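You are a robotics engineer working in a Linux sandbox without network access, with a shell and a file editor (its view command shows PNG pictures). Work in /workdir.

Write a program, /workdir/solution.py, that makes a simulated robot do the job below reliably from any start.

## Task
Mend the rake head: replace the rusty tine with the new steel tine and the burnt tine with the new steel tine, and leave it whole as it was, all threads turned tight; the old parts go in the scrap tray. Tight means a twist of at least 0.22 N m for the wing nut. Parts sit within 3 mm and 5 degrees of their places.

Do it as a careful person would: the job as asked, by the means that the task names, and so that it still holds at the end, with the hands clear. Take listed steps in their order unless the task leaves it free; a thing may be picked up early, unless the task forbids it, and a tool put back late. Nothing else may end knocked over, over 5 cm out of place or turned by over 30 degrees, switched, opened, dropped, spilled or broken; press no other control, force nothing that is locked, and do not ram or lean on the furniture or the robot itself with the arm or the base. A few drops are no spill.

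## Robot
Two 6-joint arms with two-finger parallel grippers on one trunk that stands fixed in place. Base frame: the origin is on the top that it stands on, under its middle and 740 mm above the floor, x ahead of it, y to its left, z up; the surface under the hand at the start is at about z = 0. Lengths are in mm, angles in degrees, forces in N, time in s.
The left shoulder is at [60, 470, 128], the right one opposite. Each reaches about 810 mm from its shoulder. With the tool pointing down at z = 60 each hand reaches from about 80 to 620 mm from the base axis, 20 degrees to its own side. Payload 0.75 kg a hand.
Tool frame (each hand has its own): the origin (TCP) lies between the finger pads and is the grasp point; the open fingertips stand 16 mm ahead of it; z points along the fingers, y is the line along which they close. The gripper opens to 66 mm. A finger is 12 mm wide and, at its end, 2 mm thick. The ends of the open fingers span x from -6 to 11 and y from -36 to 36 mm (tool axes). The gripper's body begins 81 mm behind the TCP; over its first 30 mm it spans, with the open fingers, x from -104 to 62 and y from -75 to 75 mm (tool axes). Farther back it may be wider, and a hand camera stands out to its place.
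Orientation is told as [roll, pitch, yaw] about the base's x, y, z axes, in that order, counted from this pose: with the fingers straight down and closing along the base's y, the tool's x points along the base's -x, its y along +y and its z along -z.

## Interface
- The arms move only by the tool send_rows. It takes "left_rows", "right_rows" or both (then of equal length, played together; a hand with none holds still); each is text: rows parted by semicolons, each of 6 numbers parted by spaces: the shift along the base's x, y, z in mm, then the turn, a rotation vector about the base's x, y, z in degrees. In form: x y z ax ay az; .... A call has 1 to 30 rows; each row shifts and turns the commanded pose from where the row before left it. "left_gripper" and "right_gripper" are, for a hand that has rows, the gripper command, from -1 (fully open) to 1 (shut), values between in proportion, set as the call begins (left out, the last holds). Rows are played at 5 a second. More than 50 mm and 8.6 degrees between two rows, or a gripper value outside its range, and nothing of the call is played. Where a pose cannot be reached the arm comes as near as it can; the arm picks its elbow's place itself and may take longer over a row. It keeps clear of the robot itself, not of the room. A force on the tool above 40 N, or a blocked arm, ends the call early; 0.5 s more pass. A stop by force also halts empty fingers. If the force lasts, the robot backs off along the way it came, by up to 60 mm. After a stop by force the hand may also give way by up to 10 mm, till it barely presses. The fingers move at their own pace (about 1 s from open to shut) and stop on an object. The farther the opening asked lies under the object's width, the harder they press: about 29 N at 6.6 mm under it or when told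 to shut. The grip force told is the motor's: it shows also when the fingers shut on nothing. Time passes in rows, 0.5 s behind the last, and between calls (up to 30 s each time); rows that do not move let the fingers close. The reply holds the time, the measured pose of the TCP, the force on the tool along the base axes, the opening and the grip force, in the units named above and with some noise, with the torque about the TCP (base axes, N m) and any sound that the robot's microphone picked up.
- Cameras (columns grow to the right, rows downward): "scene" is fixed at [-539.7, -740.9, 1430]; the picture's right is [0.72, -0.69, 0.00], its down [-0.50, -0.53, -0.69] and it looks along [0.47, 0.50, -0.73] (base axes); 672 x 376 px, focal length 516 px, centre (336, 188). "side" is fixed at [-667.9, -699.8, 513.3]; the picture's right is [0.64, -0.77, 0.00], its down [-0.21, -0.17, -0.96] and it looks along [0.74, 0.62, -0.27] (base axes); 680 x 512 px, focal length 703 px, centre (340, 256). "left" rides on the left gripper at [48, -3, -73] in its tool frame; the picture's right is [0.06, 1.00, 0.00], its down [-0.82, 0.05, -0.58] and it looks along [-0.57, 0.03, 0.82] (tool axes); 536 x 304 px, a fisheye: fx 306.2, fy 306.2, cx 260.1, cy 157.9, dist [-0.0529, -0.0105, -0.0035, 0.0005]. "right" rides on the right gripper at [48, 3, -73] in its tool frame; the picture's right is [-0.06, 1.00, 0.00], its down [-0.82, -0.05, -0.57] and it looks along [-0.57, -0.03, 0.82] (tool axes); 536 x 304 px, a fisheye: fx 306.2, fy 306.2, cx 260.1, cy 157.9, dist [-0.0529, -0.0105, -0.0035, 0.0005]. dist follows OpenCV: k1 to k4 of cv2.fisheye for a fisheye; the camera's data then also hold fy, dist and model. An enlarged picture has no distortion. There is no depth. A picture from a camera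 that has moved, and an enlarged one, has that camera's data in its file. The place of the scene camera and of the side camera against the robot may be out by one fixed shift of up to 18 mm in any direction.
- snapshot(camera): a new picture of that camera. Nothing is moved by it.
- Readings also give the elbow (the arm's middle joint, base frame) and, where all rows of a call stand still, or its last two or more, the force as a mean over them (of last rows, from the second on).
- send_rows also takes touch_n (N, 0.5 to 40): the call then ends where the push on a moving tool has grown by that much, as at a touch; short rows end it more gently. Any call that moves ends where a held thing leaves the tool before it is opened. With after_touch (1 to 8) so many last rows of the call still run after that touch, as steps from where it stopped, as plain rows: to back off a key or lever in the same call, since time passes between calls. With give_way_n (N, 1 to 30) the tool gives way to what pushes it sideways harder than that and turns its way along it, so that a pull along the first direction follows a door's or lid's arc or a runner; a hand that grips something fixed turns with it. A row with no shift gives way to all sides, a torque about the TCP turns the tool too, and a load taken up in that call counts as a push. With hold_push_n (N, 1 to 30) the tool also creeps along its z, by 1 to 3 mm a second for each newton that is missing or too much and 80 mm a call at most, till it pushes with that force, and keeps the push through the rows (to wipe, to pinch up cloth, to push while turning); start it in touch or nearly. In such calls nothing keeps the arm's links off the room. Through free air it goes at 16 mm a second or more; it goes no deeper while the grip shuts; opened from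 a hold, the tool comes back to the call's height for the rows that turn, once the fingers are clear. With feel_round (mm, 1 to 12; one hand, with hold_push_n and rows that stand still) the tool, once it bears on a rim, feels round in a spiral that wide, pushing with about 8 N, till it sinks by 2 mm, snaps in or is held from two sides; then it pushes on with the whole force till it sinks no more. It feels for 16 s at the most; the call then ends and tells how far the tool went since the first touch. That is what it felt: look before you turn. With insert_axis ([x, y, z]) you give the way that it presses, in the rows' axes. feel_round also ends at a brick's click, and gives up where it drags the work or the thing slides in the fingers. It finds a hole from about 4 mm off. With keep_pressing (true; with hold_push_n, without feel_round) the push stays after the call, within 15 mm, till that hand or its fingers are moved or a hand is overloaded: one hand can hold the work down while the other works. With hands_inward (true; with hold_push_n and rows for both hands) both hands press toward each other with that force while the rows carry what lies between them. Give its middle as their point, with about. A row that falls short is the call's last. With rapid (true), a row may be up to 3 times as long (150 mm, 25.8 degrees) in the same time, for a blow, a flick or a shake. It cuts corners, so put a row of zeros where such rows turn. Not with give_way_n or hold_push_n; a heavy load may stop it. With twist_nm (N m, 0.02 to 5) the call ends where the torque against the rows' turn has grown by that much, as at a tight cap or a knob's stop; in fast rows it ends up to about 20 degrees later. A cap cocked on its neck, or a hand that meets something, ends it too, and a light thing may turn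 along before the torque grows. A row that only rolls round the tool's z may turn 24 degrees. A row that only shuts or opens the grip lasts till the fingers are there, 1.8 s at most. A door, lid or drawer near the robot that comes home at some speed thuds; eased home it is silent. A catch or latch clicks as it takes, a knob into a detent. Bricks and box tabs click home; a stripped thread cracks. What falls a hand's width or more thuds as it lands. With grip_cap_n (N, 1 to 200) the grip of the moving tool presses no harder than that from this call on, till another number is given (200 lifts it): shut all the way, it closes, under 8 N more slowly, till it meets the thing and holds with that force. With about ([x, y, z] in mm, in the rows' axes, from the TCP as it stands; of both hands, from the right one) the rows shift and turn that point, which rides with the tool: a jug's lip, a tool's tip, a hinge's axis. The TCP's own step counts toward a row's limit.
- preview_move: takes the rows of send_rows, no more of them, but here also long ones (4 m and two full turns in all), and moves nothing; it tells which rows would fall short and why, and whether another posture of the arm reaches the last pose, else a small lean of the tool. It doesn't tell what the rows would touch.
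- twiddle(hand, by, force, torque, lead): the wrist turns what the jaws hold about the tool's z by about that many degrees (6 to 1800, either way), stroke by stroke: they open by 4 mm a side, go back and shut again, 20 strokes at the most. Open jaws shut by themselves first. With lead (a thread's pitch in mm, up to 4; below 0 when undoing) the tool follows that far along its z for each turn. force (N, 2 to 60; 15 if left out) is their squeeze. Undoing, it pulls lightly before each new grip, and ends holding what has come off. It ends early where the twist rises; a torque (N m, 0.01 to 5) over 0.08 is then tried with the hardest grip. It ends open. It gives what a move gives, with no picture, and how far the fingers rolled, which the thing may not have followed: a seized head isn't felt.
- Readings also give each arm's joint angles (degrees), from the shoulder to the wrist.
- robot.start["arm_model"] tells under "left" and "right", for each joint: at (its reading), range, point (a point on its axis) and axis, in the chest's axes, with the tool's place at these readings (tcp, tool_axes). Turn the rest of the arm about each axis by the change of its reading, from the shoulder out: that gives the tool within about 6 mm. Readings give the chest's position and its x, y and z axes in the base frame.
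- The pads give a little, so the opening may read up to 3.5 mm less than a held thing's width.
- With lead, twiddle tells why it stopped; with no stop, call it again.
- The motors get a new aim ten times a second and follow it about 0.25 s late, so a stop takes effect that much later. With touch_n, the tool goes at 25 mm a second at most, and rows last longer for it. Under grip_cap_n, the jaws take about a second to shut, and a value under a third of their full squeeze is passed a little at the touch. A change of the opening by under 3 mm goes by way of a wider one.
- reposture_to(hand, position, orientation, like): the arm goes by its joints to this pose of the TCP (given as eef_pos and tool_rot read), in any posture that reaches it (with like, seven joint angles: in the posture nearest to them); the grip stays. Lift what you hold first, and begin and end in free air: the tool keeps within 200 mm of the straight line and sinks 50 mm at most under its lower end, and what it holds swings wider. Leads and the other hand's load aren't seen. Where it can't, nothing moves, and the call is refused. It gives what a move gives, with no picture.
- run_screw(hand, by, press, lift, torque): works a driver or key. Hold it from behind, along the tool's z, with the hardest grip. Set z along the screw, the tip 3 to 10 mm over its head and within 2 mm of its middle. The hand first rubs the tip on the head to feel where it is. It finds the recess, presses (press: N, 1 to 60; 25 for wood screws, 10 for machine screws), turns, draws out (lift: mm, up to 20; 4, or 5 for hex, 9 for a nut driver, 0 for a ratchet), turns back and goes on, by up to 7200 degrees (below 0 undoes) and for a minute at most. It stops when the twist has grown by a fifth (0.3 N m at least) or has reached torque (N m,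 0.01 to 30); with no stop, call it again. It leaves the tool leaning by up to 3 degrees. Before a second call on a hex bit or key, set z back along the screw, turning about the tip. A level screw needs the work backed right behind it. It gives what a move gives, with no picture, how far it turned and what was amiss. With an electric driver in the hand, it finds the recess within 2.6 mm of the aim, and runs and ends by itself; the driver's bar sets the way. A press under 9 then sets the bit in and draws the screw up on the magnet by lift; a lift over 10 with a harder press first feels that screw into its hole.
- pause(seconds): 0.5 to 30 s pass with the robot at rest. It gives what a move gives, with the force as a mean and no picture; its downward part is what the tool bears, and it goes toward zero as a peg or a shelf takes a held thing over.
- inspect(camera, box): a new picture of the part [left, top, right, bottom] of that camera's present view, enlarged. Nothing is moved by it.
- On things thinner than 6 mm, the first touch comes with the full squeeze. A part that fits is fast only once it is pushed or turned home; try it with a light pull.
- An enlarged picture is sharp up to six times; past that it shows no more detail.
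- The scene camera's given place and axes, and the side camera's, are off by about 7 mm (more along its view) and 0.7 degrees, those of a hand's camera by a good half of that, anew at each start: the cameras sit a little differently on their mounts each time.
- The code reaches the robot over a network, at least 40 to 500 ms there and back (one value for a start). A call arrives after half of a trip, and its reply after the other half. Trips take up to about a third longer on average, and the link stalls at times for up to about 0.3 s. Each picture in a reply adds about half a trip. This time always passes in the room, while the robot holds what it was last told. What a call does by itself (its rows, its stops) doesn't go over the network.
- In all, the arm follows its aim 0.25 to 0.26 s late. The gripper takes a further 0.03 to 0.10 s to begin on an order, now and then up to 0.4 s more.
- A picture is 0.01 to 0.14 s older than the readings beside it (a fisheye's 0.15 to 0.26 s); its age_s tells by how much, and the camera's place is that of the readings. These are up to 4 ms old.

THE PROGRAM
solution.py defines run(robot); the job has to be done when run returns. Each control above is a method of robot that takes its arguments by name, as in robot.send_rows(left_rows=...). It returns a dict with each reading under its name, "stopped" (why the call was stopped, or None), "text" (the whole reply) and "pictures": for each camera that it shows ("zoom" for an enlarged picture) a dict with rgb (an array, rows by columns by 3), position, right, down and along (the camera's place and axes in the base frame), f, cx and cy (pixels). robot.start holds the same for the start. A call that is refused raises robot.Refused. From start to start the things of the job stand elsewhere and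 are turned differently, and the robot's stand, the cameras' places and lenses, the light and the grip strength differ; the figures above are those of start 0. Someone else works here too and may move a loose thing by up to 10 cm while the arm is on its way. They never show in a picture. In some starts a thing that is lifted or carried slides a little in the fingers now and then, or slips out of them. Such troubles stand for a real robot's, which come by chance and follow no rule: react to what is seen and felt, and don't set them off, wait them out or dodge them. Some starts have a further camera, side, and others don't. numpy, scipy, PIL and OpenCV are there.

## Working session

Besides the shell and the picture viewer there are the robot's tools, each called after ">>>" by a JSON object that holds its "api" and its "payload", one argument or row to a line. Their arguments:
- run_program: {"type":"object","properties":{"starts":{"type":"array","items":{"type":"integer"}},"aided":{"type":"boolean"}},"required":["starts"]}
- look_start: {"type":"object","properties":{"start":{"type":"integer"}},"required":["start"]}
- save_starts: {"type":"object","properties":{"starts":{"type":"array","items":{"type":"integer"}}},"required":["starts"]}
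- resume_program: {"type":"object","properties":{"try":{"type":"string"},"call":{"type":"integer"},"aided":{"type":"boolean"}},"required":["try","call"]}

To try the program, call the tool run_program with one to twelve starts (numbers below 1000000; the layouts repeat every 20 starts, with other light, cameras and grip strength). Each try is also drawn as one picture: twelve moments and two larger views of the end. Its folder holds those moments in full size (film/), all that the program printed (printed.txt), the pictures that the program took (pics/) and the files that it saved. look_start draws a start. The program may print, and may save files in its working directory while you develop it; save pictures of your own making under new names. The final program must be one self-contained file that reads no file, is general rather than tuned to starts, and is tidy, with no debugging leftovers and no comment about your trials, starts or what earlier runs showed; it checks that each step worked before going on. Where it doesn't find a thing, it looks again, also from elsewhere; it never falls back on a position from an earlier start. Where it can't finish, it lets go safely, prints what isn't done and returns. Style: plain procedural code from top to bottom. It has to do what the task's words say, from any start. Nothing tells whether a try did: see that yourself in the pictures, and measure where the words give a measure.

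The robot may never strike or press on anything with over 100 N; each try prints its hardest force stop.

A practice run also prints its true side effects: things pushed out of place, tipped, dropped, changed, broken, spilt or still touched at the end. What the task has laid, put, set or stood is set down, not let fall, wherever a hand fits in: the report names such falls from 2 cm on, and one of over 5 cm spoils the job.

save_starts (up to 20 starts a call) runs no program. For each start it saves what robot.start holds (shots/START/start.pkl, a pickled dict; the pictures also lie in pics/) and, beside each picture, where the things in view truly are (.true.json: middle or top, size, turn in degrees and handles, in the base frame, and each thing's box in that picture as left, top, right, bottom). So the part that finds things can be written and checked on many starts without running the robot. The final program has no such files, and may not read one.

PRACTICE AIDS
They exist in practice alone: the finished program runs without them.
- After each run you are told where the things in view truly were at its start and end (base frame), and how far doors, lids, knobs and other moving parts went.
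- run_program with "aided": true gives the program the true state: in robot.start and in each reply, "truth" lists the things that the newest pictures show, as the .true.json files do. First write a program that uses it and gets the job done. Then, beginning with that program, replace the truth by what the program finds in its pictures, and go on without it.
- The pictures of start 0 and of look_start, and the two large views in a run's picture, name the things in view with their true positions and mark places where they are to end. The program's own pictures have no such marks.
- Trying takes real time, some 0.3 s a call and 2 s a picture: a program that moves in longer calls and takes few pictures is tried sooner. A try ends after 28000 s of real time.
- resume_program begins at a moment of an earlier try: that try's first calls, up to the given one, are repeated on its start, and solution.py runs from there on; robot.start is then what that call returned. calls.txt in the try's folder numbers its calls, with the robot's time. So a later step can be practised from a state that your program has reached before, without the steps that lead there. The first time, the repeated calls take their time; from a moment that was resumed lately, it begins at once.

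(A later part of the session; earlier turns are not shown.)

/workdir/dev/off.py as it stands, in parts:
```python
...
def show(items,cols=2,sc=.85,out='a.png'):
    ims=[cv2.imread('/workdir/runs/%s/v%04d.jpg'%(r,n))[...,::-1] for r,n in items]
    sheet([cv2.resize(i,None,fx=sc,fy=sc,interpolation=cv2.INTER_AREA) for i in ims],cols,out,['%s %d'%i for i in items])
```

>>> {"api": "run_program", "payload": {
  "starts": [80,84,87,106],
  "aided": true
}}

```text
start 80: the program ran to its end; ended at 998 s after 407 calls; force stops 0; side effects: none; picture: runs/016_start80/film.png
truly, at the start (base frame, mm): steel tine middle [286.0, 474.0, 79.0], turned -90.0 degrees; steel tine middle [286.0, 418.0, 79.0], turned -90.0 degrees; keeper strip middle [310.0, 100.0, 127.0], turned -90.0 degrees; wing nut middle [310.0, 260.0, 144.0], turned -90.0 degrees; wing nut middle [310.0, 100.0, 144.0], turned -90.0 degrees; wing nut middle [310.0, -60.0, 144.0], turned -90.0 degrees; scrap tray top [310.0, -265.0, 4.0], turned -90.0 degrees; rake beam middle [375.0, 100.0, 114.0], turned -90.0 degrees; scrap tray middle [310.0, -265.0, 15.0], turned -90.0 degrees
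truly, at the end (base frame, mm): steel tine middle [310.0, 280.0, 72.0], turned -90.0 degrees; steel tine middle [310.0, 240.0, 72.0], turned -90.0 degrees; steel tine middle [310.0, 200.0, 72.0], turned -90.0 degrees; steel tine middle [310.0, 160.0, 72.0], turned -90.0 degrees; steel tine middle [309.0, 120.0, 72.0], turned -90.0 degrees; steel tine middle [45.0, 223.0, 5.0], turned -91.0 degrees; steel tine middle [309.0, 40.0, 72.0], turned -90.0 degrees; steel tine middle [309.0, 81.0, 72.0], turned -90.0 degrees; steel tine middle [309.0, -40.0, 72.0], turned -90.0 degrees; steel tine middle [309.0, -80.0, 72.0], turned -90.0 degrees; keeper strip middle [184.0, 6.0, 7.0], turned -90.0 degrees; wing nut middle [124.0, 248.0, 11.0], turned 179.0 degrees; wing nut middle [107.0, 163.0, 11.0], turned 180.0 degrees; wing nut middle [116.0, -143.0, 11.0], turned 179.0 degrees; rusty tine middle [341.0, -274.0, 9.0], turned -91.0 degrees; burnt tine middle [297.0, -266.0, 9.0], turned -91.0 degrees
291 trouble: the empty hole does not show
357 trouble: the empty hole does not show
364 trouble: the empty hole does not show
371 trouble: the empty hole does not show
378 trouble: the empty hole does not show
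385 trouble: the empty hole does not show
392 trouble: the empty hole does not show
407 Not done: replacing the burnt tine, putting the keeper strip back, tightening the wing nuts.

start 84: the program ran to its end; ended at 1670 s after 938 calls; force stops 0; side effects: none; picture: runs/016_start84/film.png
truly, at the start (base frame, mm): steel tine middle [310.0, 140.0, 72.0], turned -90.0 degrees; steel tine middle [310.0, 100.0, 72.0], turned -90.0 degrees; steel tine middle [310.0, 60.0, 72.0], turned -90.0 degrees; steel tine middle [310.0, 20.0, 72.0], turned -90.0 degrees; steel tine middle [286.0, 374.0, 79.0], turned -90.0 degrees; steel tine middle [310.0, -60.0, 72.0], turned -90.0 degrees; steel tine middle [286.0, 318.0, 79.0], turned -90.0 degrees; steel tine middle [310.0, -140.0, 72.0], turned -90.0 degrees; steel tine middle [310.0, -180.0, 72.0], turned -90.0 degrees; keeper strip middle [310.0, 0.0, 127.0], turned -90.0 degrees; wing nut middle [310.0, 160.0, 144.0], turned -90.0 degrees; wing nut middle [310.0, 0.0, 144.0], turned -90.0 degrees; wing nut middle [310.0, -160.0, 144.0], turned -90.0 degrees; rusty tine middle [310.0, -20.0, 72.0], turned -90.0 degrees; burnt tine middle [310.0, -100.0, 72.0], turned -90.0 degrees; scrap tray top [310.0, -365.0, 4.0], turned -90.0 degrees
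truly, at the end (base frame, mm): steel tine middle [310.0, 180.0, 72.0], turned -90.0 degrees; steel tine middle [310.0, 141.0, 72.0], turned -90.0 degrees; steel tine middle [310.0, 101.0, 72.0], turned -90.0 degrees; steel tine middle [311.0, 61.0, 72.0], turned -90.0 degrees; steel tine middle [311.0, 21.0, 72.0], turned -90.0 degrees; steel tine middle [310.0, -19.0, 72.0], turned -90.0 degrees; steel tine middle [310.0, -60.0, 72.0], turned -91.0 degrees; steel tine middle [310.0, -100.0, 72.0], turned -92.0 degrees; steel tine middle [310.0, -140.0, 72.0], turned -91.0 degrees; steel tine middle [310.0, -180.0, 72.0], turned -91.0 degrees; keeper strip middle [178.0, 0.0, 7.0], turned -89.0 degrees; wing nut middle [101.0, 155.0, 11.0], turned 179.0 degrees; wing nut middle [101.0, -149.0, 11.0], turned 149.0 degrees; wing nut middle [129.0, -251.0, 11.0], turned 149.0 degrees; rusty tine middle [339.0, -372.0, 9.0], turned -38.0 degrees; burnt tine middle [296.0, -372.0, 9.0], turned -135.0 degrees
313 trouble: a hand cannot reach its goal
321 trouble: a hand cannot reach its goal
545 trouble: the keeper strip does not go over the studs
550 trouble: the keeper strip does not show in the jaws
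642 trouble: the keeper strip does not go over the studs
736 trouble: the keeper strip does not go over the studs
828 trouble: the keeper strip does not go over the studs
925 trouble: the keeper strip does not go over the studs
938 Not done: putting the keeper strip back, tightening the wing nuts.

start 87: the program ran to its end; ended at 1804 s after 982 calls; force stops 2, the hardest at 40 N; side effects: none; picture: runs/016_start87/film.png
truly, at the start (base frame, mm): steel tine middle [310.0, 330.0, 72.0], turned -90.0 degrees; steel tine middle [310.0, 290.0, 72.0], turned -90.0 degrees; steel tine middle [310.0, 250.0, 72.0], turned -90.0 degrees; steel tine middle [310.0, 210.0, 72.0], turned -90.0 degrees; steel tine middle [310.0, 170.0, 72.0], turned -90.0 degrees; steel tine middle [286.0, 524.0, 79.0], turned -90.0 degrees; steel tine middle [310.0, 90.0, 72.0], turned -90.0 degrees; steel tine middle [286.0, 468.0, 79.0], turned -90.0 degrees; steel tine middle [310.0, 10.0, 72.0], turned -90.0 degrees; keeper strip middle [310.0, 150.0, 127.0], turned -90.0 degrees; wing nut middle [310.0, 310.0, 144.0], turned -90.0 degrees; wing nut middle [310.0, 150.0, 144.0], turned -90.0 degrees; wing nut middle [310.0, -10.0, 144.0], turned -90.0 degrees; rusty tine middle [310.0, 130.0, 72.0], turned -90.0 degrees; burnt tine middle [310.0, 50.0, 72.0], turned -90.0 degrees; scrap tray top [310.0, -215.0, 4.0], turned -90.0 degrees
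truly, at the end (base frame, mm): steel tine middle [309.0, 329.0, 72.0], turned -90.0 degrees; steel tine middle [309.0, 290.0, 72.0], turned -90.0 degrees; steel tine middle [309.0, 250.0, 72.0], turned -91.0 degrees; steel tine middle [309.0, 210.0, 72.0], turned -91.0 degrees; steel tine middle [309.0, 170.0, 72.0], turned -90.0 degrees; steel tine middle [309.0, 50.0, 72.0], turned -91.0 degrees; steel tine middle [309.0, 90.0, 72.0], turned -90.0 degrees; steel tine middle [309.0, 130.0, 72.0], turned -90.0 degrees; steel tine middle [309.0, 10.0, 71.0], turned -90.0 degrees; steel tine middle [309.0, -31.0, 71.0], turned -90.0 degrees; keeper strip middle [310.0, 149.0, 127.0], turned -90.0 degrees; wing nut middle [123.0, 246.0, 11.0], turned -179.0 degrees; wing nut middle [116.0, 169.0, 11.0], turned -36.0 degrees; wing nut middle [309.0, -11.0, 144.0], turned 178.0 degrees; rusty tine middle [338.0, -219.0, 9.0], turned -79.0 degrees; burnt tine middle [283.0, -222.0, 9.0], turned -81.0 degrees
308 trouble: a tine does not come out
467 trouble: the keeper strip does not show in the jaws
468 trouble: the keeper strip was stopped on its way
563 trouble: the keeper strip does not go over the studs
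695 trouble: a wing nut does not come tight
744 trouble: a wing nut does not come tight
810 trouble: a wing nut does not come tight
865 trouble: a wing nut does not come tight
942 trouble: a wing nut does not show between the jaws
958 trouble: the left hand has no free way
962 trouble: the left hand has no free way
967 trouble: the left hand has no free way
971 trouble: the left hand has no free way
975 trouble: the left hand has no free way
982 Not done: tightening the wing nuts.

start 106: the program ran to its end; ended at 1143 s after 520 calls; force stops 0; side effects: none; picture: runs/016_start106/film.png
truly, at the start (base frame, mm): steel tine middle [260.0, 230.0, 72.0], turned -90.0 degrees; steel tine middle [260.0, 190.0, 72.0], turned -90.0 degrees; steel tine middle [260.0, 150.0, 72.0], turned -90.0 degrees; steel tine middle [260.0, 110.0, 72.0], turned -90.0 degrees; steel tine middle [260.0, 70.0, 72.0], turned -90.0 degrees; steel tine middle [236.0, 424.0, 79.0], turned -84.0 degrees; steel tine middle [260.0, -10.0, 72.0], turned -90.0 degrees; steel tine middle [236.0, 368.0, 79.0], turned -90.0 degrees; steel tine middle [260.0, -90.0, 72.0], turned -90.0 degrees; keeper strip middle [260.0, 50.0, 127.0], turned -90.0 degrees; wing nut middle [260.0, 210.0, 144.0], turned -90.0 degrees; wing nut middle [260.0, 50.0, 144.0], turned -90.0 degrees; wing nut middle [260.0, -110.0, 144.0], turned -90.0 degrees; rusty tine middle [260.0, 30.0, 72.0], turned -90.0 degrees; burnt tine middle [260.0, -50.0, 72.0], turned -90.0 degrees; scrap tray top [260.0, -315.0, 4.0], turned -90.0 degrees
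truly, at the end (base frame, mm): steel tine middle [260.0, 230.0, 72.0], turned -90.0 degrees; steel tine middle [260.0, 190.0, 72.0], turned -90.0 degrees; steel tine middle [260.0, 150.0, 72.0], turned -90.0 degrees; steel tine middle [260.0, 110.0, 72.0], turned -90.0 degrees; steel tine middle [260.0, 70.0, 72.0], turned -90.0 degrees; steel tine middle [260.0, 30.0, 72.0], turned -88.0 degrees; steel tine middle [260.0, -10.0, 72.0], turned -89.0 degrees; steel tine middle [261.0, -50.0, 72.0], turned -90.0 degrees; steel tine middle [260.0, -90.0, 72.0], turned -89.0 degrees; steel tine middle [260.0, -129.0, 72.0], turned -89.0 degrees; keeper strip middle [260.0, 51.0, 127.0], turned -90.0 degrees; wing nut middle [73.0, 249.0, 11.0], turned -180.0 degrees; wing nut middle [58.0, 172.0, 11.0], turned -180.0 degrees; wing nut middle [55.0, -160.0, 11.0], turned 120.0 degrees; rusty tine middle [290.0, -323.0, 9.0], turned -90.0 degrees; burnt tine middle [243.0, -320.0, 9.0], turned -90.0 degrees
404 trouble: a stud does not show
429 trouble: a stud does not show
455 trouble: a stud does not show
462 trouble: a stud does not show
469 trouble: a stud does not show
506 trouble: a stud does not show
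520 Not done: tightening the wing nuts.
```

```bash
cd /workdir/runs; grep -n "==== step" 016_start80/trace.txt | cut -c1-120; awk '$1>=283 && $1<=312' 016_start80/trace.txt | cut -c1-200
```

```text
1:   0 ==== step 1 survey clock 0 real 0
21:   6 ==== step 2 take_nut_off -160 clock 14 real 34
135:  82 ==== step 3 take_nut_off 0 clock 191 real 311
249: 145 ==== step 4 take_nut_off 160 clock 357 real 602
363: 212 ==== step 5 take_strip_off clock 521 real 896
419: 242 ==== step 6 find_bad_tines clock 577 real 1011
431: 248 ==== step 7 scrap_tine rusty tine 22 clock 596 real 1038
479: 273 ==== step 8 fit_tine left first new tine -20 clock 664 real 1169
543: 311 ==== step 9 scrap_tine burnt tine -22 clock 751 real 1347
593: 336 ==== step 10 fit_tine left second new tine -100 clock 819 real 1466
710: 392 ==== step 11 empty_hands clock 955 real 1735
732: 404 ==== step 12 withdraw clock 990 real 1785
 283    = off [ 0.17  0.03 -1.48  0.04 -0.18  0.19] F[ 4.3 -1.7  1.5] Tz0.03 w27.5
 285   grip 0 <282.5 419.9 130.9 y-89.1 t0.2> F[ 4.  -1.1 -0.2] Tz0.01 w11.5
 285   move l<282.5 419.9 185.9 y-89.1 t0.2> speed=7
 286    = off [-2.27  0.5  -1.3   0.    0.1  -0.5 ] F[-0.3 -1.3 -4. ] Tz0.09 w11.5
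 286  insert_tine left first new tine -20
 286   travel left <255.7 81.2 223.0 y-89.3 t0.0>
 287    = off [-4.39 -0.52  2.31 -0.19 -0.02  0.23] F[-2.6  8.  -5.4] Tz-0.10 w11.5
 288   fit view288 True [-0.61 -0.7  -1.57  0.14  0.19 -0.06] stand 0.82 rake 0.82 strip 0.58
 288    spot view288 TINE FOUND 0.51 of 6 <250.5 78.4 217.2 y-89.5 t23.1> shift [ 3.14 -0.49  0.76] [ 1.06 -0.84  0.  ]
 288     held [-2.41 -0.49  6.51] [-1.05 23.16  0.22] pitch 23.2
 288   move l<300.4 88.9 221.5 y-89.3 t23.2> free=True
 289    = off [-0.46 -0.41 -1.98  0.45  0.11 -0.17] F[ 5.  -8.5  1.6] Tz0.02 w11.5
 290   fit view290 True [-0.69  0.01  0.13 -0.05  0.31  0.16] stand 0.89 rake 0.92 strip 0.51
 291    spot view291 TINE FOUND 0.61 of 6 <299.2 89.8 214.3 y-89.2 t23.4> shift [-1.99  0.74  1.63] [-1.14  7.34 -0.  ]
 291     held [2.45 0.22 4.81] [ 0.08 -0.66 -0.05] pitch -0.7
 291   spot view291 BEAM_HOLE NONE 0.00 of 1 <310.5 84.4 107.5 y0.7 t0.0> shift [0. 0. 0.] [0. 0. 0.]
 291  PRINT trouble: the empty hole does not show
 291     in attempt:1996 > fit_tine:1953 > insert_tine:1928 > require:965
 291  regain_footing
 293   grip 44.50 <261.9 -339.8 295.1 y0.2 t0.9> F[1.8 1.2 0.9] Tz-0.05 w44.5
 293  insert_tine left first new tine -20
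 293   travel left <255.3 81.2 222.2 y-89.3 t0.7>
 294    = off [-0.48  0.04 -0.22 -0.2   0.16  0.08] F[-3.7  8.1 -5.1] Tz-0.08 w11.5
 295   fit view295 True [ 0.45 -0.71 -1.12  0.01 -0.02 -0.04] stand 0.78 rake 0.89 strip 0.49
 295    spot view295 TINE FOUND 0.45 of 6 <255.3 85.0 217.4 y-89.3 t0.5> shift [-1.06 -0.15  1.15] [ 0.13 -1.09 -0.  ]
 295     held [3.45 0.06 3.66] [-0.05 -1.08 -0.06] pitch -1.1
 295   move l<299.6 80.5 220.1 y-89.4 t1.1> free=True
 296    = off [-0.96 -1.44  0.79  0.31 -0.1  -0.34] F[-6.1  9.  -6.2] Tz0.09 w11.5
 297   fit view297 True [ 0.36  0.31  0.44 -0.01 -0.01  0.02] stand 0.79 rake 0.86 strip 0.56
 298    spot view298 TINE FOUND 0.61 of 6 <299.7 82.6 216.5 y-89.6 t0.8> shift [ 0.97  0.26 -1.07] [-0.2  -0.55 -0.  ]
 298     held [2.38 0.33 4.74] [ 0.15 -0.55 -0.06] pitch -0.6
 298   spot view298 BEAM_HOLE FOUND 0.88 of 1 <310.9 84.1 107.5 y0.7 t0.0> shift [0.24 0.06 0.  ] [0. 0. 0.]
 298   settle l<310.4 81.6 214.2 y-89.4 t0.6> [  1.45   0.08 101.73] 0.60
 304    = off [-0.55  0.17 -2.74  0.31  0.33  0.1 ] F[-0.6 -1.5 -3.3] Tz-0.04 w11.5
 304   move l<310.4 81.6 193.8 y-89.4 t0.6> speed=3
 305    = off [ 0.03  1.12  3.58 -0.46 -0.63  0.07] F[  5.2 -11.5   3.5] Tz0.04 w11.5
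 306    spot view306 TINE FOUND 0.60 of 6 <310.9 85.7 192.4 y-89.2 t0.7> shift [ 0.04  0.04 -0.24] [-0.13 -0.35 -0.  ]
 306     held [2.3  0.36 4.98] [ 0.28 -0.35 -0.06] pitch -0.3
 306   move l<310.3 81.7 118.1 y-89.4 t0.4> speed=7
 307    = off [-0.46 -0.36  6.79 -1.03 -0.57 -0.01] F[ 2.9 -5.2  9.7] Tz0.01 w11.5
 309   grip 28 <309.2 83.2 124.5 y-89.4 t0.9> F[ 1.5 -4.7 -0.4] Tz0.07 w28.5
 309   move l<309.2 83.2 169.5 y-89.4 t0.9> speed=12
 310    = off [-0.97  0.71 -1.16 -0.22 -0.08  0.03] F[-0.4 -0.1 -4.5] Tz-0.03 w28.5
 311   fit view311 True [-0.14  0.26 -0.05  0.    0.1  -0.03] stand 0.58 rake 0.81 strip 0.47 left fingers 0.89
 311   spot view311 TINE FOUND 0.62 of 1 <309.9 85.0 119.6 y0.7 t0.0> shift [-0.84  0.88  0.  ] [0. 0. 0.]
 311 ==== step 9 scrap_tine burnt tine -22 clock 751 real 1347
 311  see_tray
 311   travel left <260.0 340.0 290.0 y-0.0 t0.0>
 312    = off [-3.36  1.23  1.86 -0.66 -0.56 -0.26] F[ 2.1 -1.9  1.1] Tz-0.05 w28.5
 312   travel right <259.0 -264.0 290.0 y-0.0 t0.0>
```

```bash
cd /workdir/runs; grep -h "BEAM_HOLE" 016_start*/trace.txt | cut -c1-170; grep -h "STUD" 016_start106/trace.txt | cut -c1-170
```

```text
 274   spot view274 BEAM_HOLE FOUND 0.87 of 1 <264.3 31.0 107.0 y0.1 t0.0> shift [0.06 0.18 0.  ] [0. 0. 0.]
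 331   spot view331 BEAM_HOLE FOUND 0.90 of 1 <264.4 -51.1 107.0 y0.2 t0.0> shift [ 0.32 -1.01  0.  ] [0. 0. 0.]
 291   spot view291 BEAM_HOLE NONE 0.00 of 1 <310.5 84.4 107.5 y0.7 t0.0> shift [0. 0. 0.] [0. 0. 0.]
 298   spot view298 BEAM_HOLE FOUND 0.88 of 1 <310.9 84.1 107.5 y0.7 t0.0> shift [0.24 0.06 0.  ] [0. 0. 0.]
 357   spot view357 BEAM_HOLE NONE 0.00 of 1 <311.1 3.8 107.5 y0.8 t0.0> shift [0. 0. 0.] [0. 0. 0.]
 364   spot view364 BEAM_HOLE NONE 0.00 of 1 <311.1 3.8 107.6 y0.8 t0.0> shift [0. 0. 0.] [0. 0. 0.]
 371   spot view371 BEAM_HOLE NONE 0.00 of 1 <311.0 3.8 107.6 y0.8 t0.0> shift [0. 0. 0.] [0. 0. 0.]
 378   spot view378 BEAM_HOLE NONE 0.00 of 1 <311.0 3.8 107.6 y0.8 t0.0> shift [0. 0. 0.] [0. 0. 0.]
 385   spot view385 BEAM_HOLE NONE 0.00 of 1 <311.0 3.8 107.7 y0.9 t0.0> shift [0. 0. 0.] [0. 0. 0.]
 392   spot view392 BEAM_HOLE NONE 0.00 of 1 <310.9 3.8 107.7 y0.9 t0.0> shift [0. 0. 0.] [0. 0. 0.]
 304   spot view304 BEAM_HOLE FOUND 0.71 of 1 <315.9 -19.1 107.5 y0.3 t0.0> shift [-0.03 -0.36  0.  ] [0. 0. 0.]
 332   spot view332 BEAM_HOLE FOUND 0.73 of 1 <316.3 -19.1 107.8 y0.2 t0.0> shift [ 0.02 -0.76  0.  ] [0. 0. 0.]
 389   spot view389 BEAM_HOLE FOUND 0.83 of 1 <314.6 -99.5 107.7 y0.2 t0.0> shift [-0.23 -0.69 -0.  ] [0. 0. 0.]
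 419   spot view419 BEAM_HOLE FOUND 0.82 of 1 <315.6 -20.0 107.6 y0.2 t0.0> shift [-0.06  0.18 -0.  ] [0. 0. 0.]
 277   spot view277 BEAM_HOLE FOUND 0.89 of 1 <309.2 127.6 107.9 y-0.3 t0.0> shift [ 0.08 -2.64  0.  ] [0. 0. 0.]
 340   spot view340 BEAM_HOLE FOUND 0.88 of 1 <310.5 49.1 108.1 y-0.1 t0.0> shift [ 0.12 -0.13 -0.  ] [0. 0. 0.]
 197   spot view197 STUD FOUND 0.74 of 1 <264.1 208.4 148.0 y0.1 t0.0> shift [-3.34 -0.41  0.  ] [0. 0. 0.]
 199   spot view199 STUD FOUND 0.65 of 1 <265.9 -112.1 148.0 y0.2 t0.0> shift [-2.91 -1.11 -0.  ] [0. 0. 0.]
 203   spot view203 STUD FOUND 0.73 of 1 <264.7 209.0 148.0 y0.2 t0.0> shift [-2.92 -0.12  0.  ] [0. 0. 0.]
 204   spot view204 STUD FOUND 0.64 of 1 <264.5 -112.9 147.9 y0.1 t0.0> shift [-2.76 -1.44  0.  ] [0. 0. 0.]
 356  spot view356 STUD FOUND 0.66 of 1 <263.2 210.3 147.0 y0.3 t0.0> shift [0.15 0.49 0.  ] [0. 0. 0.]
 357  spot view357 STUD FOUND 0.52 of 1 <264.6 -109.2 147.0 y0.2 t0.0> shift [0.15 0.87 0.  ] [0. 0. 0.]
 374  spot view374 STUD FOUND 0.70 of 1 <264.9 210.3 146.8 y0.2 t0.0> shift [0.42 0.31 0.  ] [0. 0. 0.]
 375  spot view375 STUD FOUND 0.63 of 1 <264.2 -109.5 146.6 y0.1 t0.0> shift [-0.57  0.49  0.  ] [0. 0. 0.]
 389   spot view389 STUD FOUND 0.51 of 1 <266.0 -111.4 146.7 y0.0 t0.0> shift [ 1.63 -0.69  0.  ] [0. 0. 0.]
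 391   spot view391 STUD FOUND 0.46 of 1 <267.1 -113.7 146.7 y-0.0 t0.0> shift [ 2.81 -2.9   0.  ] [0. 0. 0.]
 401   spot view401 STUD FOUND 0.47 of 1 <269.0 -112.8 146.7 y0.0 t0.0> shift [ 4.91 -2.09  0.  ] [0. 0. 0.]
 404   spot view404 STUD NONE 0.39 of 1 <267.9 -111.9 146.6 y0.0 t0.0> shift [ 3.55 -1.24  0.  ] [0. 0. 0.]
 408   spot view408 STUD FOUND 0.53 of 1 <266.2 -113.0 146.6 y-0.0 t0.0> shift [ 2.03 -2.3   0.  ] [0. 0. 0.]
 412   spot view412 STUD FOUND 0.44 of 1 <267.8 -114.2 146.5 y-0.0 t0.0> shift [ 3.76 -3.41  0.  ] [0. 0. 0.]
 427   spot view427 STUD NONE 0.38 of 1 <266.9 -110.2 146.5 y-0.0 t0.0> shift [2.83 0.52 0.  ] [0. 0. 0.]
 429   spot view429 STUD NONE 0.39 of 1 <267.1 -112.0 146.5 y-0.0 t0.0> shift [ 3.03 -1.24  0.  ] [0. 0. 0.]
 433   spot view433 STUD FOUND 0.67 of 1 <263.5 -110.0 146.5 y-0.0 t0.0> shift [-0.5   0.69  0.  ] [0. 0. 0.]
 437   spot view437 STUD FOUND 0.48 of 1 <267.4 -112.1 146.5 y-0.0 t0.0> shift [ 3.27 -1.4   0.  ] [0. 0. 0.]
 452   spot view452 STUD NONE 0.41 of 1 <259.0 -112.9 146.5 y0.0 t0.0> shift [-5.24 -2.28  0.  ] [0. 0. 0.]
 455   spot view455 STUD NONE 0.38 of 1 <266.3 -113.8 146.5 y0.0 t0.0> shift [ 2.03 -3.25  0.  ] [0. 0. 0.]
 459   spot view459 STUD FOUND 0.74 of 1 <263.8 -109.9 146.5 y0.0 t0.0> shift [-0.44  0.64  0.  ] [0. 0. 0.]
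 462   spot view462 STUD NONE 0.40 of 1 <270.1 -111.1 146.5 y0.0 t0.0> shift [ 5.75 -0.61  0.  ] [0. 0. 0.]
 467   spot view467 STUD FOUND 0.66 of 1 <264.0 -109.9 146.5 y0.0 t0.0> shift [-0.33  0.58  0.  ] [0. 0. 0.]
 469   spot view469 STUD NONE 0.42 of 1 <258.1 -110.1 146.5 y0.1 t0.0> shift [-6.4   0.37  0.  ] [0. 0. 0.]
 474   spot view474 STUD FOUND 0.67 of 1 <263.9 -109.9 146.5 y0.1 t0.0> shift [-0.58  0.5   0.  ] [0. 0. 0.]
 476   spot view476 STUD FOUND 0.45 of 1 <266.4 -113.3 146.5 y0.1 t0.0> shift [ 1.87 -2.95  0.  ] [0. 0. 0.]
 488   spot view488 STUD FOUND 0.43 of 1 <262.0 -112.3 146.6 y0.1 t0.0> shift [-2.67 -2.01  0.  ] [0. 0. 0.]
 491   spot view491 STUD FOUND 0.45 of 1 <270.4 -110.3 146.6 y0.1 t0.0> shift [ 5.76 -0.05  0.  ] [0. 0. 0.]
 505   spot view505 STUD NONE 0.42 of 1 <270.0 -111.7 146.6 y0.1 t0.0> shift [ 5.24 -1.52  0.  ] [0. 0. 0.]
 506   spot view506 STUD NONE 0.42 of 1 <260.1 -109.0 146.6 y0.1 t0.0> shift [-4.71  1.11  0.  ] [0. 0. 0.]
```

```bash
cd /workdir/runs; awk '$1>=346 && $1<=365' 016_start80/trace.txt | cut -c1-200; cd ../dev; python3 -c "
from off import *
show([('016_start80',288),('016_start80',295),('016_start80',354),('016_start80',356)],2,.85)"
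```

```text
 349    = off [-0.32 -0.48  0.99 -0.01 -0.69  0.12] F[ 2.6  0.5 -0.8] Tz0.06 w28.5
 351   grip 0 <280.9 476.6 134.0 y-89.1 t4.1> F[-0.5  1.7  0.4] Tz-0.10 w11.5
 351   move l<280.9 476.6 189.0 y-89.1 t4.1> speed=7
 352    = off [-0.74 -0.42 -0.73 -0.09  0.01 -0.2 ] F[-0.2  0.6 -4.5] Tz-0.07 w11.5
 352  insert_tine left second new tine -100
 352   travel left <255.9 1.0 223.4 y-89.3 t4.0>
 353    = off [-2.44 -2.59 -0.72  0.23  0.33 -0.15] F[  5.5 -11.    5. ] Tz-0.04 w11.5
 354   fit view354 True [-0.69  0.12 -1.76  0.28  0.2   0.07] stand 0.84 rake 0.87 strip 0.55
 354    spot view354 TINE FOUND 0.52 of 6 <252.4 -2.3 211.6 y-89.7 t24.7> shift [ 2.96 -0.36 -2.08] [ 1.08  4.13 -0.  ]
 354     held [-1.11 -0.36  9.29] [-1.07 28.13  0.23] pitch 28.1
 354   move l<300.5 8.9 224.2 y-89.3 t28.1> free=True
 355    = off [-1.48 -0.7  -0.7   0.36  0.14  0.21] F[ 5.1 -9.6  2.1] Tz0.02 w11.5
 356   fit view356 True [-0.66  0.21 -0.16  0.03  0.28  0.09] stand 0.76 rake 0.80 strip 0.57
 357    spot view357 TINE FOUND 0.60 of 6 <298.5 6.8 215.1 y-89.1 t24.0> shift [-1.13  0.66  0.07] [-1.39 -4.2   0.  ]
 357     held [1.66 0.3  8.51] [ 0.31  3.8  -0.02] pitch 3.8
 357   spot view357 BEAM_HOLE NONE 0.00 of 1 <311.1 3.8 107.5 y0.8 t0.0> shift [0. 0. 0.] [0. 0. 0.]
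 357  PRINT trouble: the empty hole does not show
 357     in attempt:1996 > fit_tine:1953 > insert_tine:1928 > require:965
 357  regain_footing
 359   grip 44.50 <260.6 -345.3 295.5 y-0.2 t1.1> F[-1.5  0.6  0.1] Tz0.06 w44.5
 359  insert_tine left second new tine -100
 359   travel left <255.7 1.9 226.1 y-89.2 t3.8>
 360    = off [-2.74  1.3   2.44 -0.58 -0.09 -0.29] F[-5.  12.8 -6.2] Tz-0.13 w11.5
 361   fit view361 True [ 0.18 -0.12 -0.55  0.02  0.01 -0.04] stand 0.72 rake 0.88 strip 0.55
 361    spot view361 TINE FOUND 0.50 of 6 <253.9 2.0 215.6 y-89.2 t19.0> shift [ 2.06  0.14 -2.69] [-0.54 -0.62 -0.  ]
 361     held [-0.83  0.42 12.23] [ 0.84 23.38 -0.19] pitch 23.4
 361   move l<299.4 9.2 227.5 y-89.2 t23.4> free=True
 362    = off [ 0.01 -1.03 -3.27  0.25  0.22 -0.07] F[  5.5 -10.2   3.2] Tz0.04 w11.5
 363   fit view363 True [-0.65  0.32  0.26  0.02  0.19  0.08] stand 0.75 rake 0.50 strip 0.57
 364    spot view364 TINE FOUND 0.56 of 6 <299.1 6.7 214.1 y-89.2 t17.7> shift [-1.4  -0.06  1.04] [ 0.68 -2.68  0.  ]
 364     held [ 1.7   0.38 10.64] [ 0.17  5.32 -0.05] pitch 5.3
 364   spot view364 BEAM_HOLE NONE 0.00 of 1 <311.1 3.8 107.6 y0.8 t0.0> shift [0. 0. 0.] [0. 0. 0.]
 364  PRINT trouble: the empty hole does not show
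 364     in attempt:1996 > fit_tine:1953 > insert_tine:1928 > require:965
 364  regain_footing
```

View /workdir/pics/a.png

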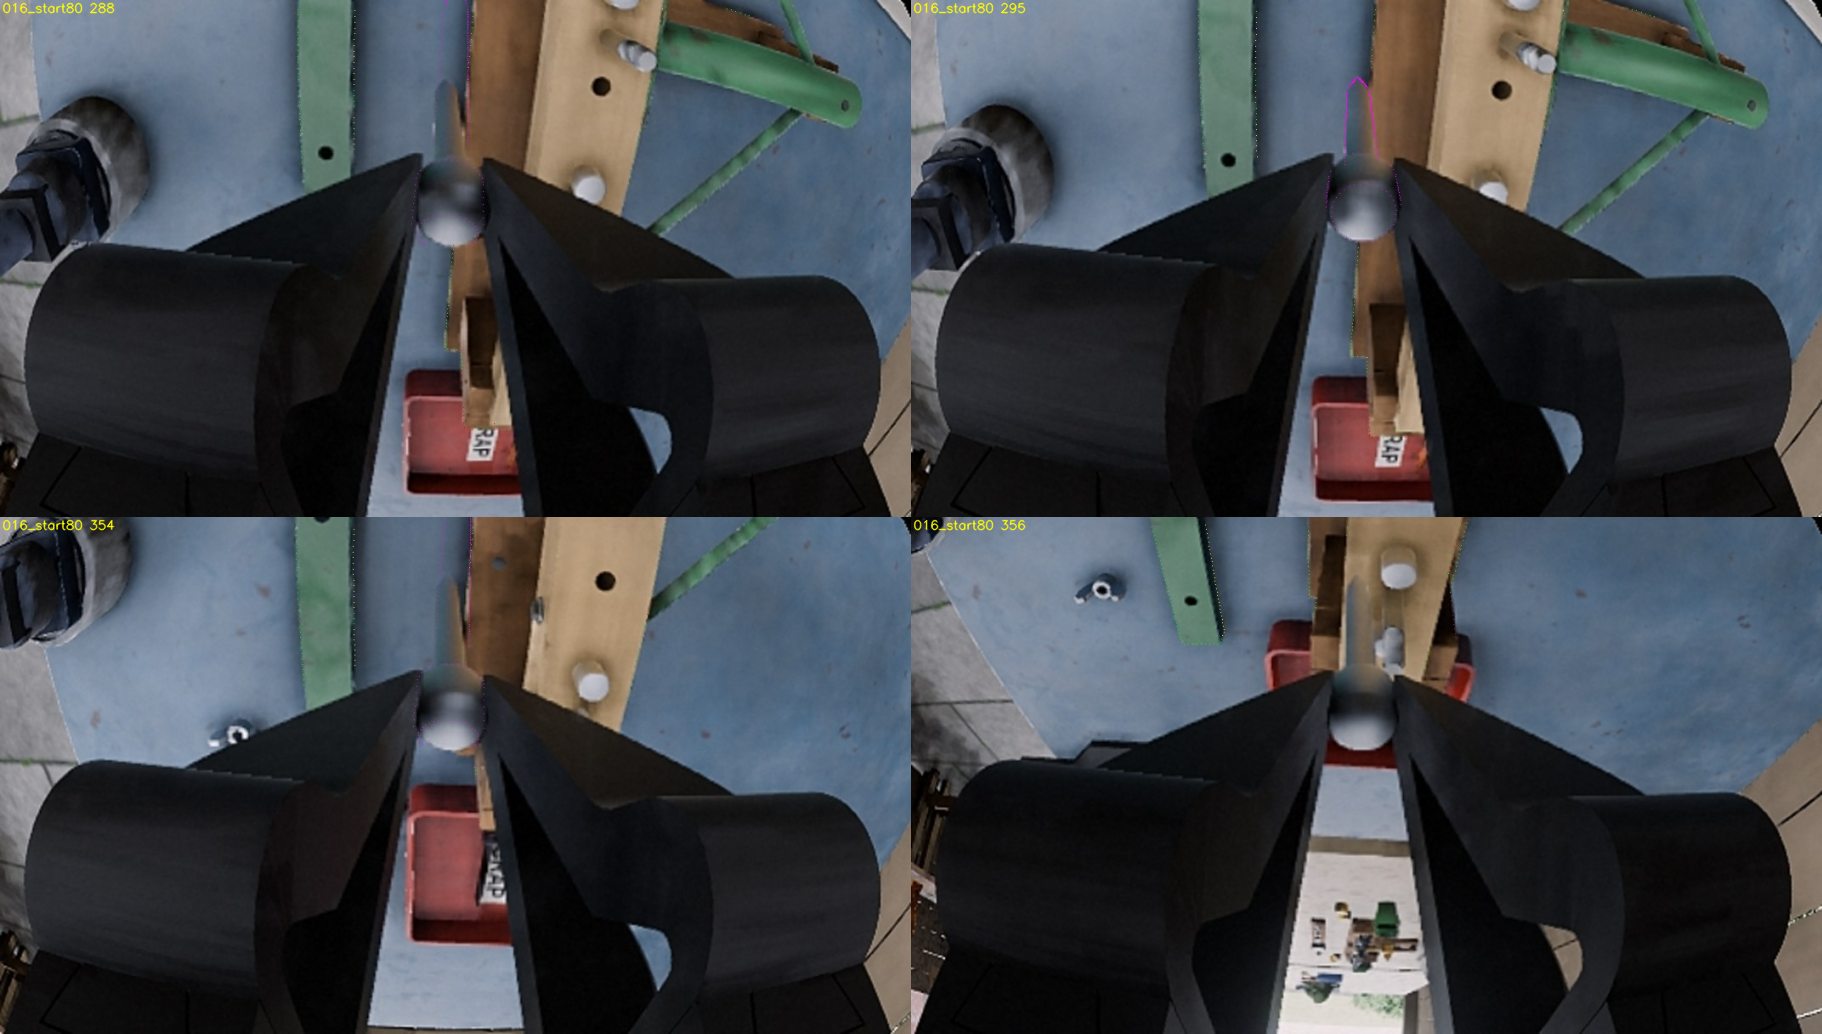

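```bash
cd /workdir/runs; awk '$1>=377 && $1<=432' 016_start106/trace.txt | cut -c1-190; cd ../dev; python3 -c "
from off import *
show([('016_start106',389),('016_start106',391),('016_start106',404),('016_start106',433)],2,.85)"
```

```text
 377    = off [-2.36  2.73  1.28  0.22  0.06 -0.12] F[0.9 1.8 4.4] Tz0.06 w53.6
 378   fit view378 True [-0.42 -0.57 -0.76 -0.18  0.08  0.02] stand 1.00 right fingers 1.00
 378    spot view378 NUT FOUND 0.56 of 1 <64.5 -166.0 -0.9 y90.7 t1.7> shift [-5.1  -3.89 -0.25] [0.92 0.63 0.07]
 378   settle r<64.5 -166.0 45.1 y90.7 t0.0> tolerance=1.50
 380    = off [ 0.5  -1.22 -0.81  0.13 -0.07 -0.13] F[-1.1  0.3  2. ] Tz-0.03 w53.6
 380   move r<64.5 -166.0 18.1 y90.7 t0.0> speed=7 free=True
 381    = off [ 0.48 -1.07  0.57  0.33  0.14  0.43] F[-0.4  0.6  3. ] Tz-0.06 w53.6
 382   fit view382 True [ 0.01  0.01 -0.09  0.01  0.01 -0.  ] right fingers 0.85
 382    spot view382 NUT FOUND 0.60 of 1 <64.9 -165.9 -0.7 y90.4 t0.2> shift [ 0.04 -0.38  0.25] [-1.44  0.44 -0.32]
 382   settle r<64.9 -165.9 17.3 y90.4 t0.0> tolerance=0.70
 383    = off [-0.52 -0.07 -0.24  0.75  0.57 -0.34] F[-0.1  1.5  2. ] Tz0.05 w53.6
 385   grip 0 <63.9 -166.1 16.6 y89.9 t1.1> F[-1.   6.1 -0.2] Tz0.01 w36.9
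 385   move r<63.9 -166.1 56.6 y89.9 t1.1> speed=12
 386    = off [ 0.15 -2.17 -0.61 -0.56 -0.04  0.03] F[ 0.1 -0.7 -4.6] Tz0.04 w36.9
 387   fit view387 True [-0.06  0.04 -0.02  0.01  0.02 -0.03] stand 1.00
 387    spot view387 NUT FOUND 0.59 of 1 <65.1 -168.0 39.1 y90.8 t1.6> shift [ 0.55 -0.8   0.87] [-2.53  0.21  0.96]
 387     held [-0.56 -0.8  17.14] [ 2.34  0.27 -0.97] pitch 0.3
 387  slip_nut_over right [nut,-160] -160
 387   travel right <264.9 -109.9 188.6 y150.0 t0.0>
 388    = off [ 0.77 -1.36  0.56 -0.29 -0.29 -0.11] F[-5.2 -7.9 -4. ] Tz-0.09 w36.9
 389   fit view389 True [-0.7  -0.81  0.34 -0.12 -0.04 -0.05] stand 0.83 rake 0.70 strip 1.00
 389    spot view389 NUT FOUND 0.63 of 1 <266.9 -110.7 172.8 y150.4 t3.2> shift [-0.03 -0.22  0.15] [-0.96  0.17 -0.44]
 389     held [-0.53 -1.01 16.98] [ 3.3   0.42 -0.52] pitch 0.4
 389   spot view389 STUD FOUND 0.51 of 1 <266.0 -111.4 146.7 y0.0 t0.0> shift [ 1.63 -0.69  0.  ] [0. 0. 0.]
 389   settle r<265.0 -111.1 185.7 y150.4 t3.3> [-0.53 -1.01 16.98] 1.20
 390    = off [-0.45 -1.1  -0.13  0.22 -0.3   0.04] F[-4.7 -8.  -3.6] Tz-0.06 w36.9
 391   fit view391 True [ 0.83 -0.58 -0.58 -0.1  -0.32 -0.02] stand 0.83 rake 0.89 strip 1.00
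 391    spot view391 NUT FOUND 0.63 of 1 <266.7 -112.0 167.6 y150.4 t1.2> shift [-0.   -0.2  -0.07] [-0.77  0.1  -0.43]
 391     held [-0.53 -1.21 17.04] [ 4.07  0.51 -0.09] pitch 0.5
 391   spot view391 STUD FOUND 0.46 of 1 <267.1 -113.7 146.7 y-0.0 t0.0> shift [ 2.81 -2.9   0.  ] [0. 0. 0.]
 391   settle r<264.9 -111.1 168.8 y150.8 t4.1> [-0.53 -1.21 17.04] 0.40
 392    = off [ 0.13 -0.01  1.28  0.27 -0.06  0.13] F[-0.4  1.7  4.4] Tz-0.10 w36.9
 392   move r<264.9 -111.1 152.8 y150.8 t4.1> speed=3
 393    = off [ 1.5   1.58 12.62  1.23 -0.74 -0.  ] F[ 0.8  1.4 19.7] Tz0.07 w36.1
 394   fit view394 True [ 1.94 -1.67 -1.55 -0.71 -0.26  0.  ] stand 0.85 rake 0.82 strip 1.00
 394    spot view394 NUT FOUND 0.67 of 1 <269.1 -111.5 147.9 y151.1 t2.5> shift [0.27 1.   0.81] [ 3.37 -0.36  0.3 ]
 394     held [-0.8  -0.16 16.31] [ 0.7   0.16 -0.39] pitch 0.2
 395   roll -30 <269.5 -111.4 163.6 y121.3 t2.8> F[ 0.1  0.9 18.2] Tz0.15 w36.1
 396   fit view396 True [ 0.17  0.05 -0.18  0.17  0.06  0.12] stand 1.00 strip 1.00
 396    spot view396 NUT FOUND 0.66 of 1 <269.8 -111.3 147.9 y121.6 t1.8> shift [-0.06  0.03  0.57] [-0.05 -1.09  0.19]
 396     held [-0.74 -0.13 15.73] [ 0.74 -0.94 -0.59] pitch -0.9
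 397   roll 30 <270.5 -109.4 163.2 y149.2 t2.1> F[ 1.7  5.7 16.8] Tz-0.17 w36.1
 398   fit view398 True [-0.28 -0.37 -0.07 -0.02 -0.01 -0.33] stand 0.85 rake 1.00 strip 1.00
 398    spot view398 NUT FOUND 0.63 of 1 <270.2 -109.4 147.9 y149.7 t2.5> shift [0.08 0.2  0.13] [ 0.47 -0.47 -0.15]
 398     held [-0.82  0.08 15.6 ] [ 0.27 -1.41 -0.45] pitch -1.4
 399   roll 0 <270.6 -110.3 162.9 y149.3 t2.2> F[ 1.3  2.9 17. ] Tz-0.12 w36.0
 399   move r<264.6 -110.8 184.3 y150.4 t1.4> speed=8
 400    = off [ 1.75 -0.96 -1.9  -0.37  0.3  -0.45] F[ 1.3  0.7 -3.6] Tz-0.01 w36.0
 401   fit view401 True [-0.53 -0.01  0.08  0.03 -0.05  0.16] stand 0.83 rake 1.00 strip 1.00
 401    spot view401 NUT FOUND 0.61 of 1 <265.9 -110.6 166.8 y150.2 t1.2> shift [ 0.51 -0.32 -0.26] [-0.81 -1.1  -0.38]
 401     held [-1.33 -0.24 15.85] [ 1.07 -2.51 -0.07] pitch -2.5
 401   spot view401 STUD FOUND 0.47 of 1 <269.0 -112.8 146.7 y0.0 t0.0> shift [ 4.91 -2.09  0.  ] [0. 0. 0.]
 401   settle r<264.7 -111.0 184.6 y150.8 t2.7> [-1.33 -0.24 15.85] 1.20
 403    = off [ 0.21 -0.06  1.61  1.09  0.23  0.04] F[ 3.2  4.1 -1.3] Tz0.05 w36.0
 404   fit view404 True [ 0.44 -0.21  0.29 -1.   -1.62 -0.47] stand 0.72 rake 0.70 strip 0.47
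 404    spot view404 NUT FOUND 0.61 of 1 <266.0 -110.6 171.0 y150.3 t1.1> shift [ 0.02 -0.02  0.12] [-0.09 -0.34 -0.12]
 404     held [-1.34 -0.26 15.73] [ 1.16 -2.85  0.06] pitch -2.9
 404   spot view404 STUD NONE 0.39 of 1 <267.9 -111.9 146.6 y0.0 t0.0> shift [ 3.55 -1.24  0.  ] [0. 0. 0.]
 404  PRINT trouble: a stud does not show
 404     in attempt:1996 > put_nut_on:1503 > slip_nut_over:1452 > require:965
 404  regain_footing
 406   grip 61.60 <257.0 339.5 292.9 y0.3 t0.5> F[-2.5 -0.5 -2.8] Tz0.02 w61.6
 406  slip_nut_over right [nut,-160] -160
 406   travel right <264.3 -110.6 188.6 y150.0 t0.0>
 407    = off [-0.2   0.46 -0.53 -0.21 -0.19 -0.1 ] F[-1.7 -0.3 -5.8] Tz-0.07 w36.0
 408   fit view408 True [ 3.16 -1.16 -1.23  0.58  0.72  0.38] stand 0.79 rake 0.90 strip 1.00
 408    spot view408 NUT FOUND 0.61 of 1 <267.7 -110.3 171.4 y150.6 t3.5> shift [-0.13  0.06  0.02] [0.27 0.18 0.41]
 408     held [-1.21 -0.2  15.71] [ 0.9  -2.67 -0.36] pitch -2.7
 408   spot view408 STUD FOUND 0.53 of 1 <266.2 -113.0 146.6 y-0.0 t0.0> shift [ 2.03 -2.3   0.  ] [0. 0. 0.]
 408   settle r<264.6 -110.9 184.4 y149.4 t2.8> [-1.21 -0.2  15.71] 1.20
 411    = off [-0.3   0.2  -0.53 -0.03  0.42 -0.1 ] F[-0.3 -3.2 -0.5] Tz0.08 w36.0
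 412   fit view412 True [ 1.17 -1.51 -1.35 -0.35 -0.05 -0.15] stand 0.85 rake 1.00 strip 1.00
 412    spot view412 NUT FOUND 0.60 of 1 <266.2 -111.7 166.6 y149.0 t0.3> shift [ 0.19 -0.04 -0.27] [-0.23  0.15 -0.49]
 412     held [-1.41 -0.23 15.97] [ 1.12 -2.52  0.14] pitch -2.5
 412   spot view412 STUD FOUND 0.44 of 1 <267.8 -114.2 146.5 y-0.0 t0.0> shift [ 3.76 -3.41  0.  ] [0. 0. 0.]
 412   settle r<264.7 -111.1 167.6 y149.9 t2.8> [-1.41 -0.23 15.97] 0.40
 418    = off [-0.26 -0.74  0.79  0.13 -0.35 -0.11] F[ 2.5  4.1 -1.1] Tz-0.06 w36.0
 418   move r<264.7 -111.1 151.5 y149.9 t2.8> speed=3
 419    = off [-0.71  0.49 13.26  1.35 -0.4   0.  ] F[-0.9 -0.4 18.8] Tz-0.06 w36.0
 420   fit view420 True [ 2.91 -2.66 -1.52 -0.62 -0.19 -0.15] stand 0.85 rake 1.00 strip 1.00
 420    spot view420 NUT FOUND 0.67 of 1 <267.9 -112.6 147.8 y150.1 t0.7> shift [-0.17  0.07  0.26] [0.21 0.18 0.43]
 420     held [-1.23 -0.16 15.72] [ 0.92 -2.33 -0.3 ] pitch -2.3
 421   roll -30 <268.1 -112.9 163.2 y121.0 t2.7> F[-0.1  0.8 18.7] Tz0.12 w36.0
 422   fit view422 True [ 0.01  0.21 -0.39  0.16 -0.02  0.03] stand 0.98 strip 1.00
 422    spot view422 NUT FOUND 0.63 of 1 <269.2 -112.0 147.4 y121.1 t2.0> shift [0.2  0.24 0.12] [ 0.93 -1.14  0.08]
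 422     held [-1.43  0.09 15.59] [-0.01 -3.47 -0.4 ] pitch -3.5
 423   roll 30 <268.4 -110.6 162.7 y149.2 t2.5> F[ 0.4  1.9 15.3] Tz-0.12 w35.9
 424   fit view424 True [-0.33 -0.19 -0.01 -0.08 -0.04 -0.27] stand 0.85 rake 1.00 strip 1.00
 424    spot view424 NUT FOUND 0.65 of 1 <269.3 -110.0 148.0 y149.7 t1.8> shift [-0.08  0.01  0.49] [-0.17 -0.48 -0.01]
 424     held [-1.31  0.09 15.11] [ 0.16 -3.95 -0.38] pitch -3.9
 425   roll 0 <268.3 -111.0 162.5 y149.6 t2.6> F[-0.1  0.3 15.6] Tz-0.08 w35.9
 425   move r<264.4 -110.8 183.6 y149.4 t3.9> speed=8
 426    = off [ 0.82 -3.11 -2.4  -0.41  0.11 -0.11] F[-0.2 -0.9 -4.9] Tz0.06 w35.9
 427   fit view427 True [-0.36 -0.02  0.27  0.01  0.02  0.19] stand 0.82 rake 1.00 strip 1.00
 427    spot view427 NUT FOUND 0.62 of 1 <265.7 -113.6 166.5 y150.1 t1.3> shift [ 0.47 -0.01 -0.31] [ 0.09 -1.26  0.37]
 427     held [-1.8   0.08 15.38] [ 0.07 -5.2  -0.76] pitch -5.2
 427   spot view427 STUD NONE 0.38 of 1 <266.9 -110.2 146.5 y-0.0 t0.0> shift [2.83 0.52 0.  ] [0. 0. 0.]
 427   settle r<264.5 -110.8 184.0 y149.1 t5.2> [-1.8   0.08 15.38] 1.20
 428    = off [-1.07 -0.25  0.24  0.19  0.11  0.26] F[ 0.7 -1.3 -4.9] Tz0.11 w35.9
 429   fit view429 True [-0.19 -0.45 -0.43 -0.   -0.04 -0.05] stand 0.82 rake 1.00 strip 1.00
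 429    spot view429 NUT FOUND 0.61 of 1 <264.2 -110.8 168.8 y149.6 t0.5> shift [ 0.16 -0.12 -0.21] [-0.28 -0.18 -0.28]
 429     held [-1.98 -0.03 15.58] [ 0.34 -5.38 -0.47] pitch -5.4
 429   spot view429 STUD NONE 0.39 of 1 <267.1 -112.0 146.5 y-0.0 t0.0> shift [ 3.03 -1.24  0.  ] [0. 0. 0.]
 429  PRINT trouble: a stud does not show
 429     in attempt:1996 > put_nut_on:1503 > slip_nut_over:1452 > require:965
 429  regain_footing
 431   grip 66.00 <257.6 339.8 294.4 y0.4 t0.7> F[-0.5  1.3 -1. ] Tz-0.08 w65.6
 431  slip_nut_over right [nut,-160] -160
 431   travel right <264.1 -110.7 188.5 y150.0 t0.0>
 432    = off [-1.36 -0.32  0.36 -0.12  0.06 -0.01] F[-3.8 -6.1 -2.8] Tz-0.09 w35.9
```

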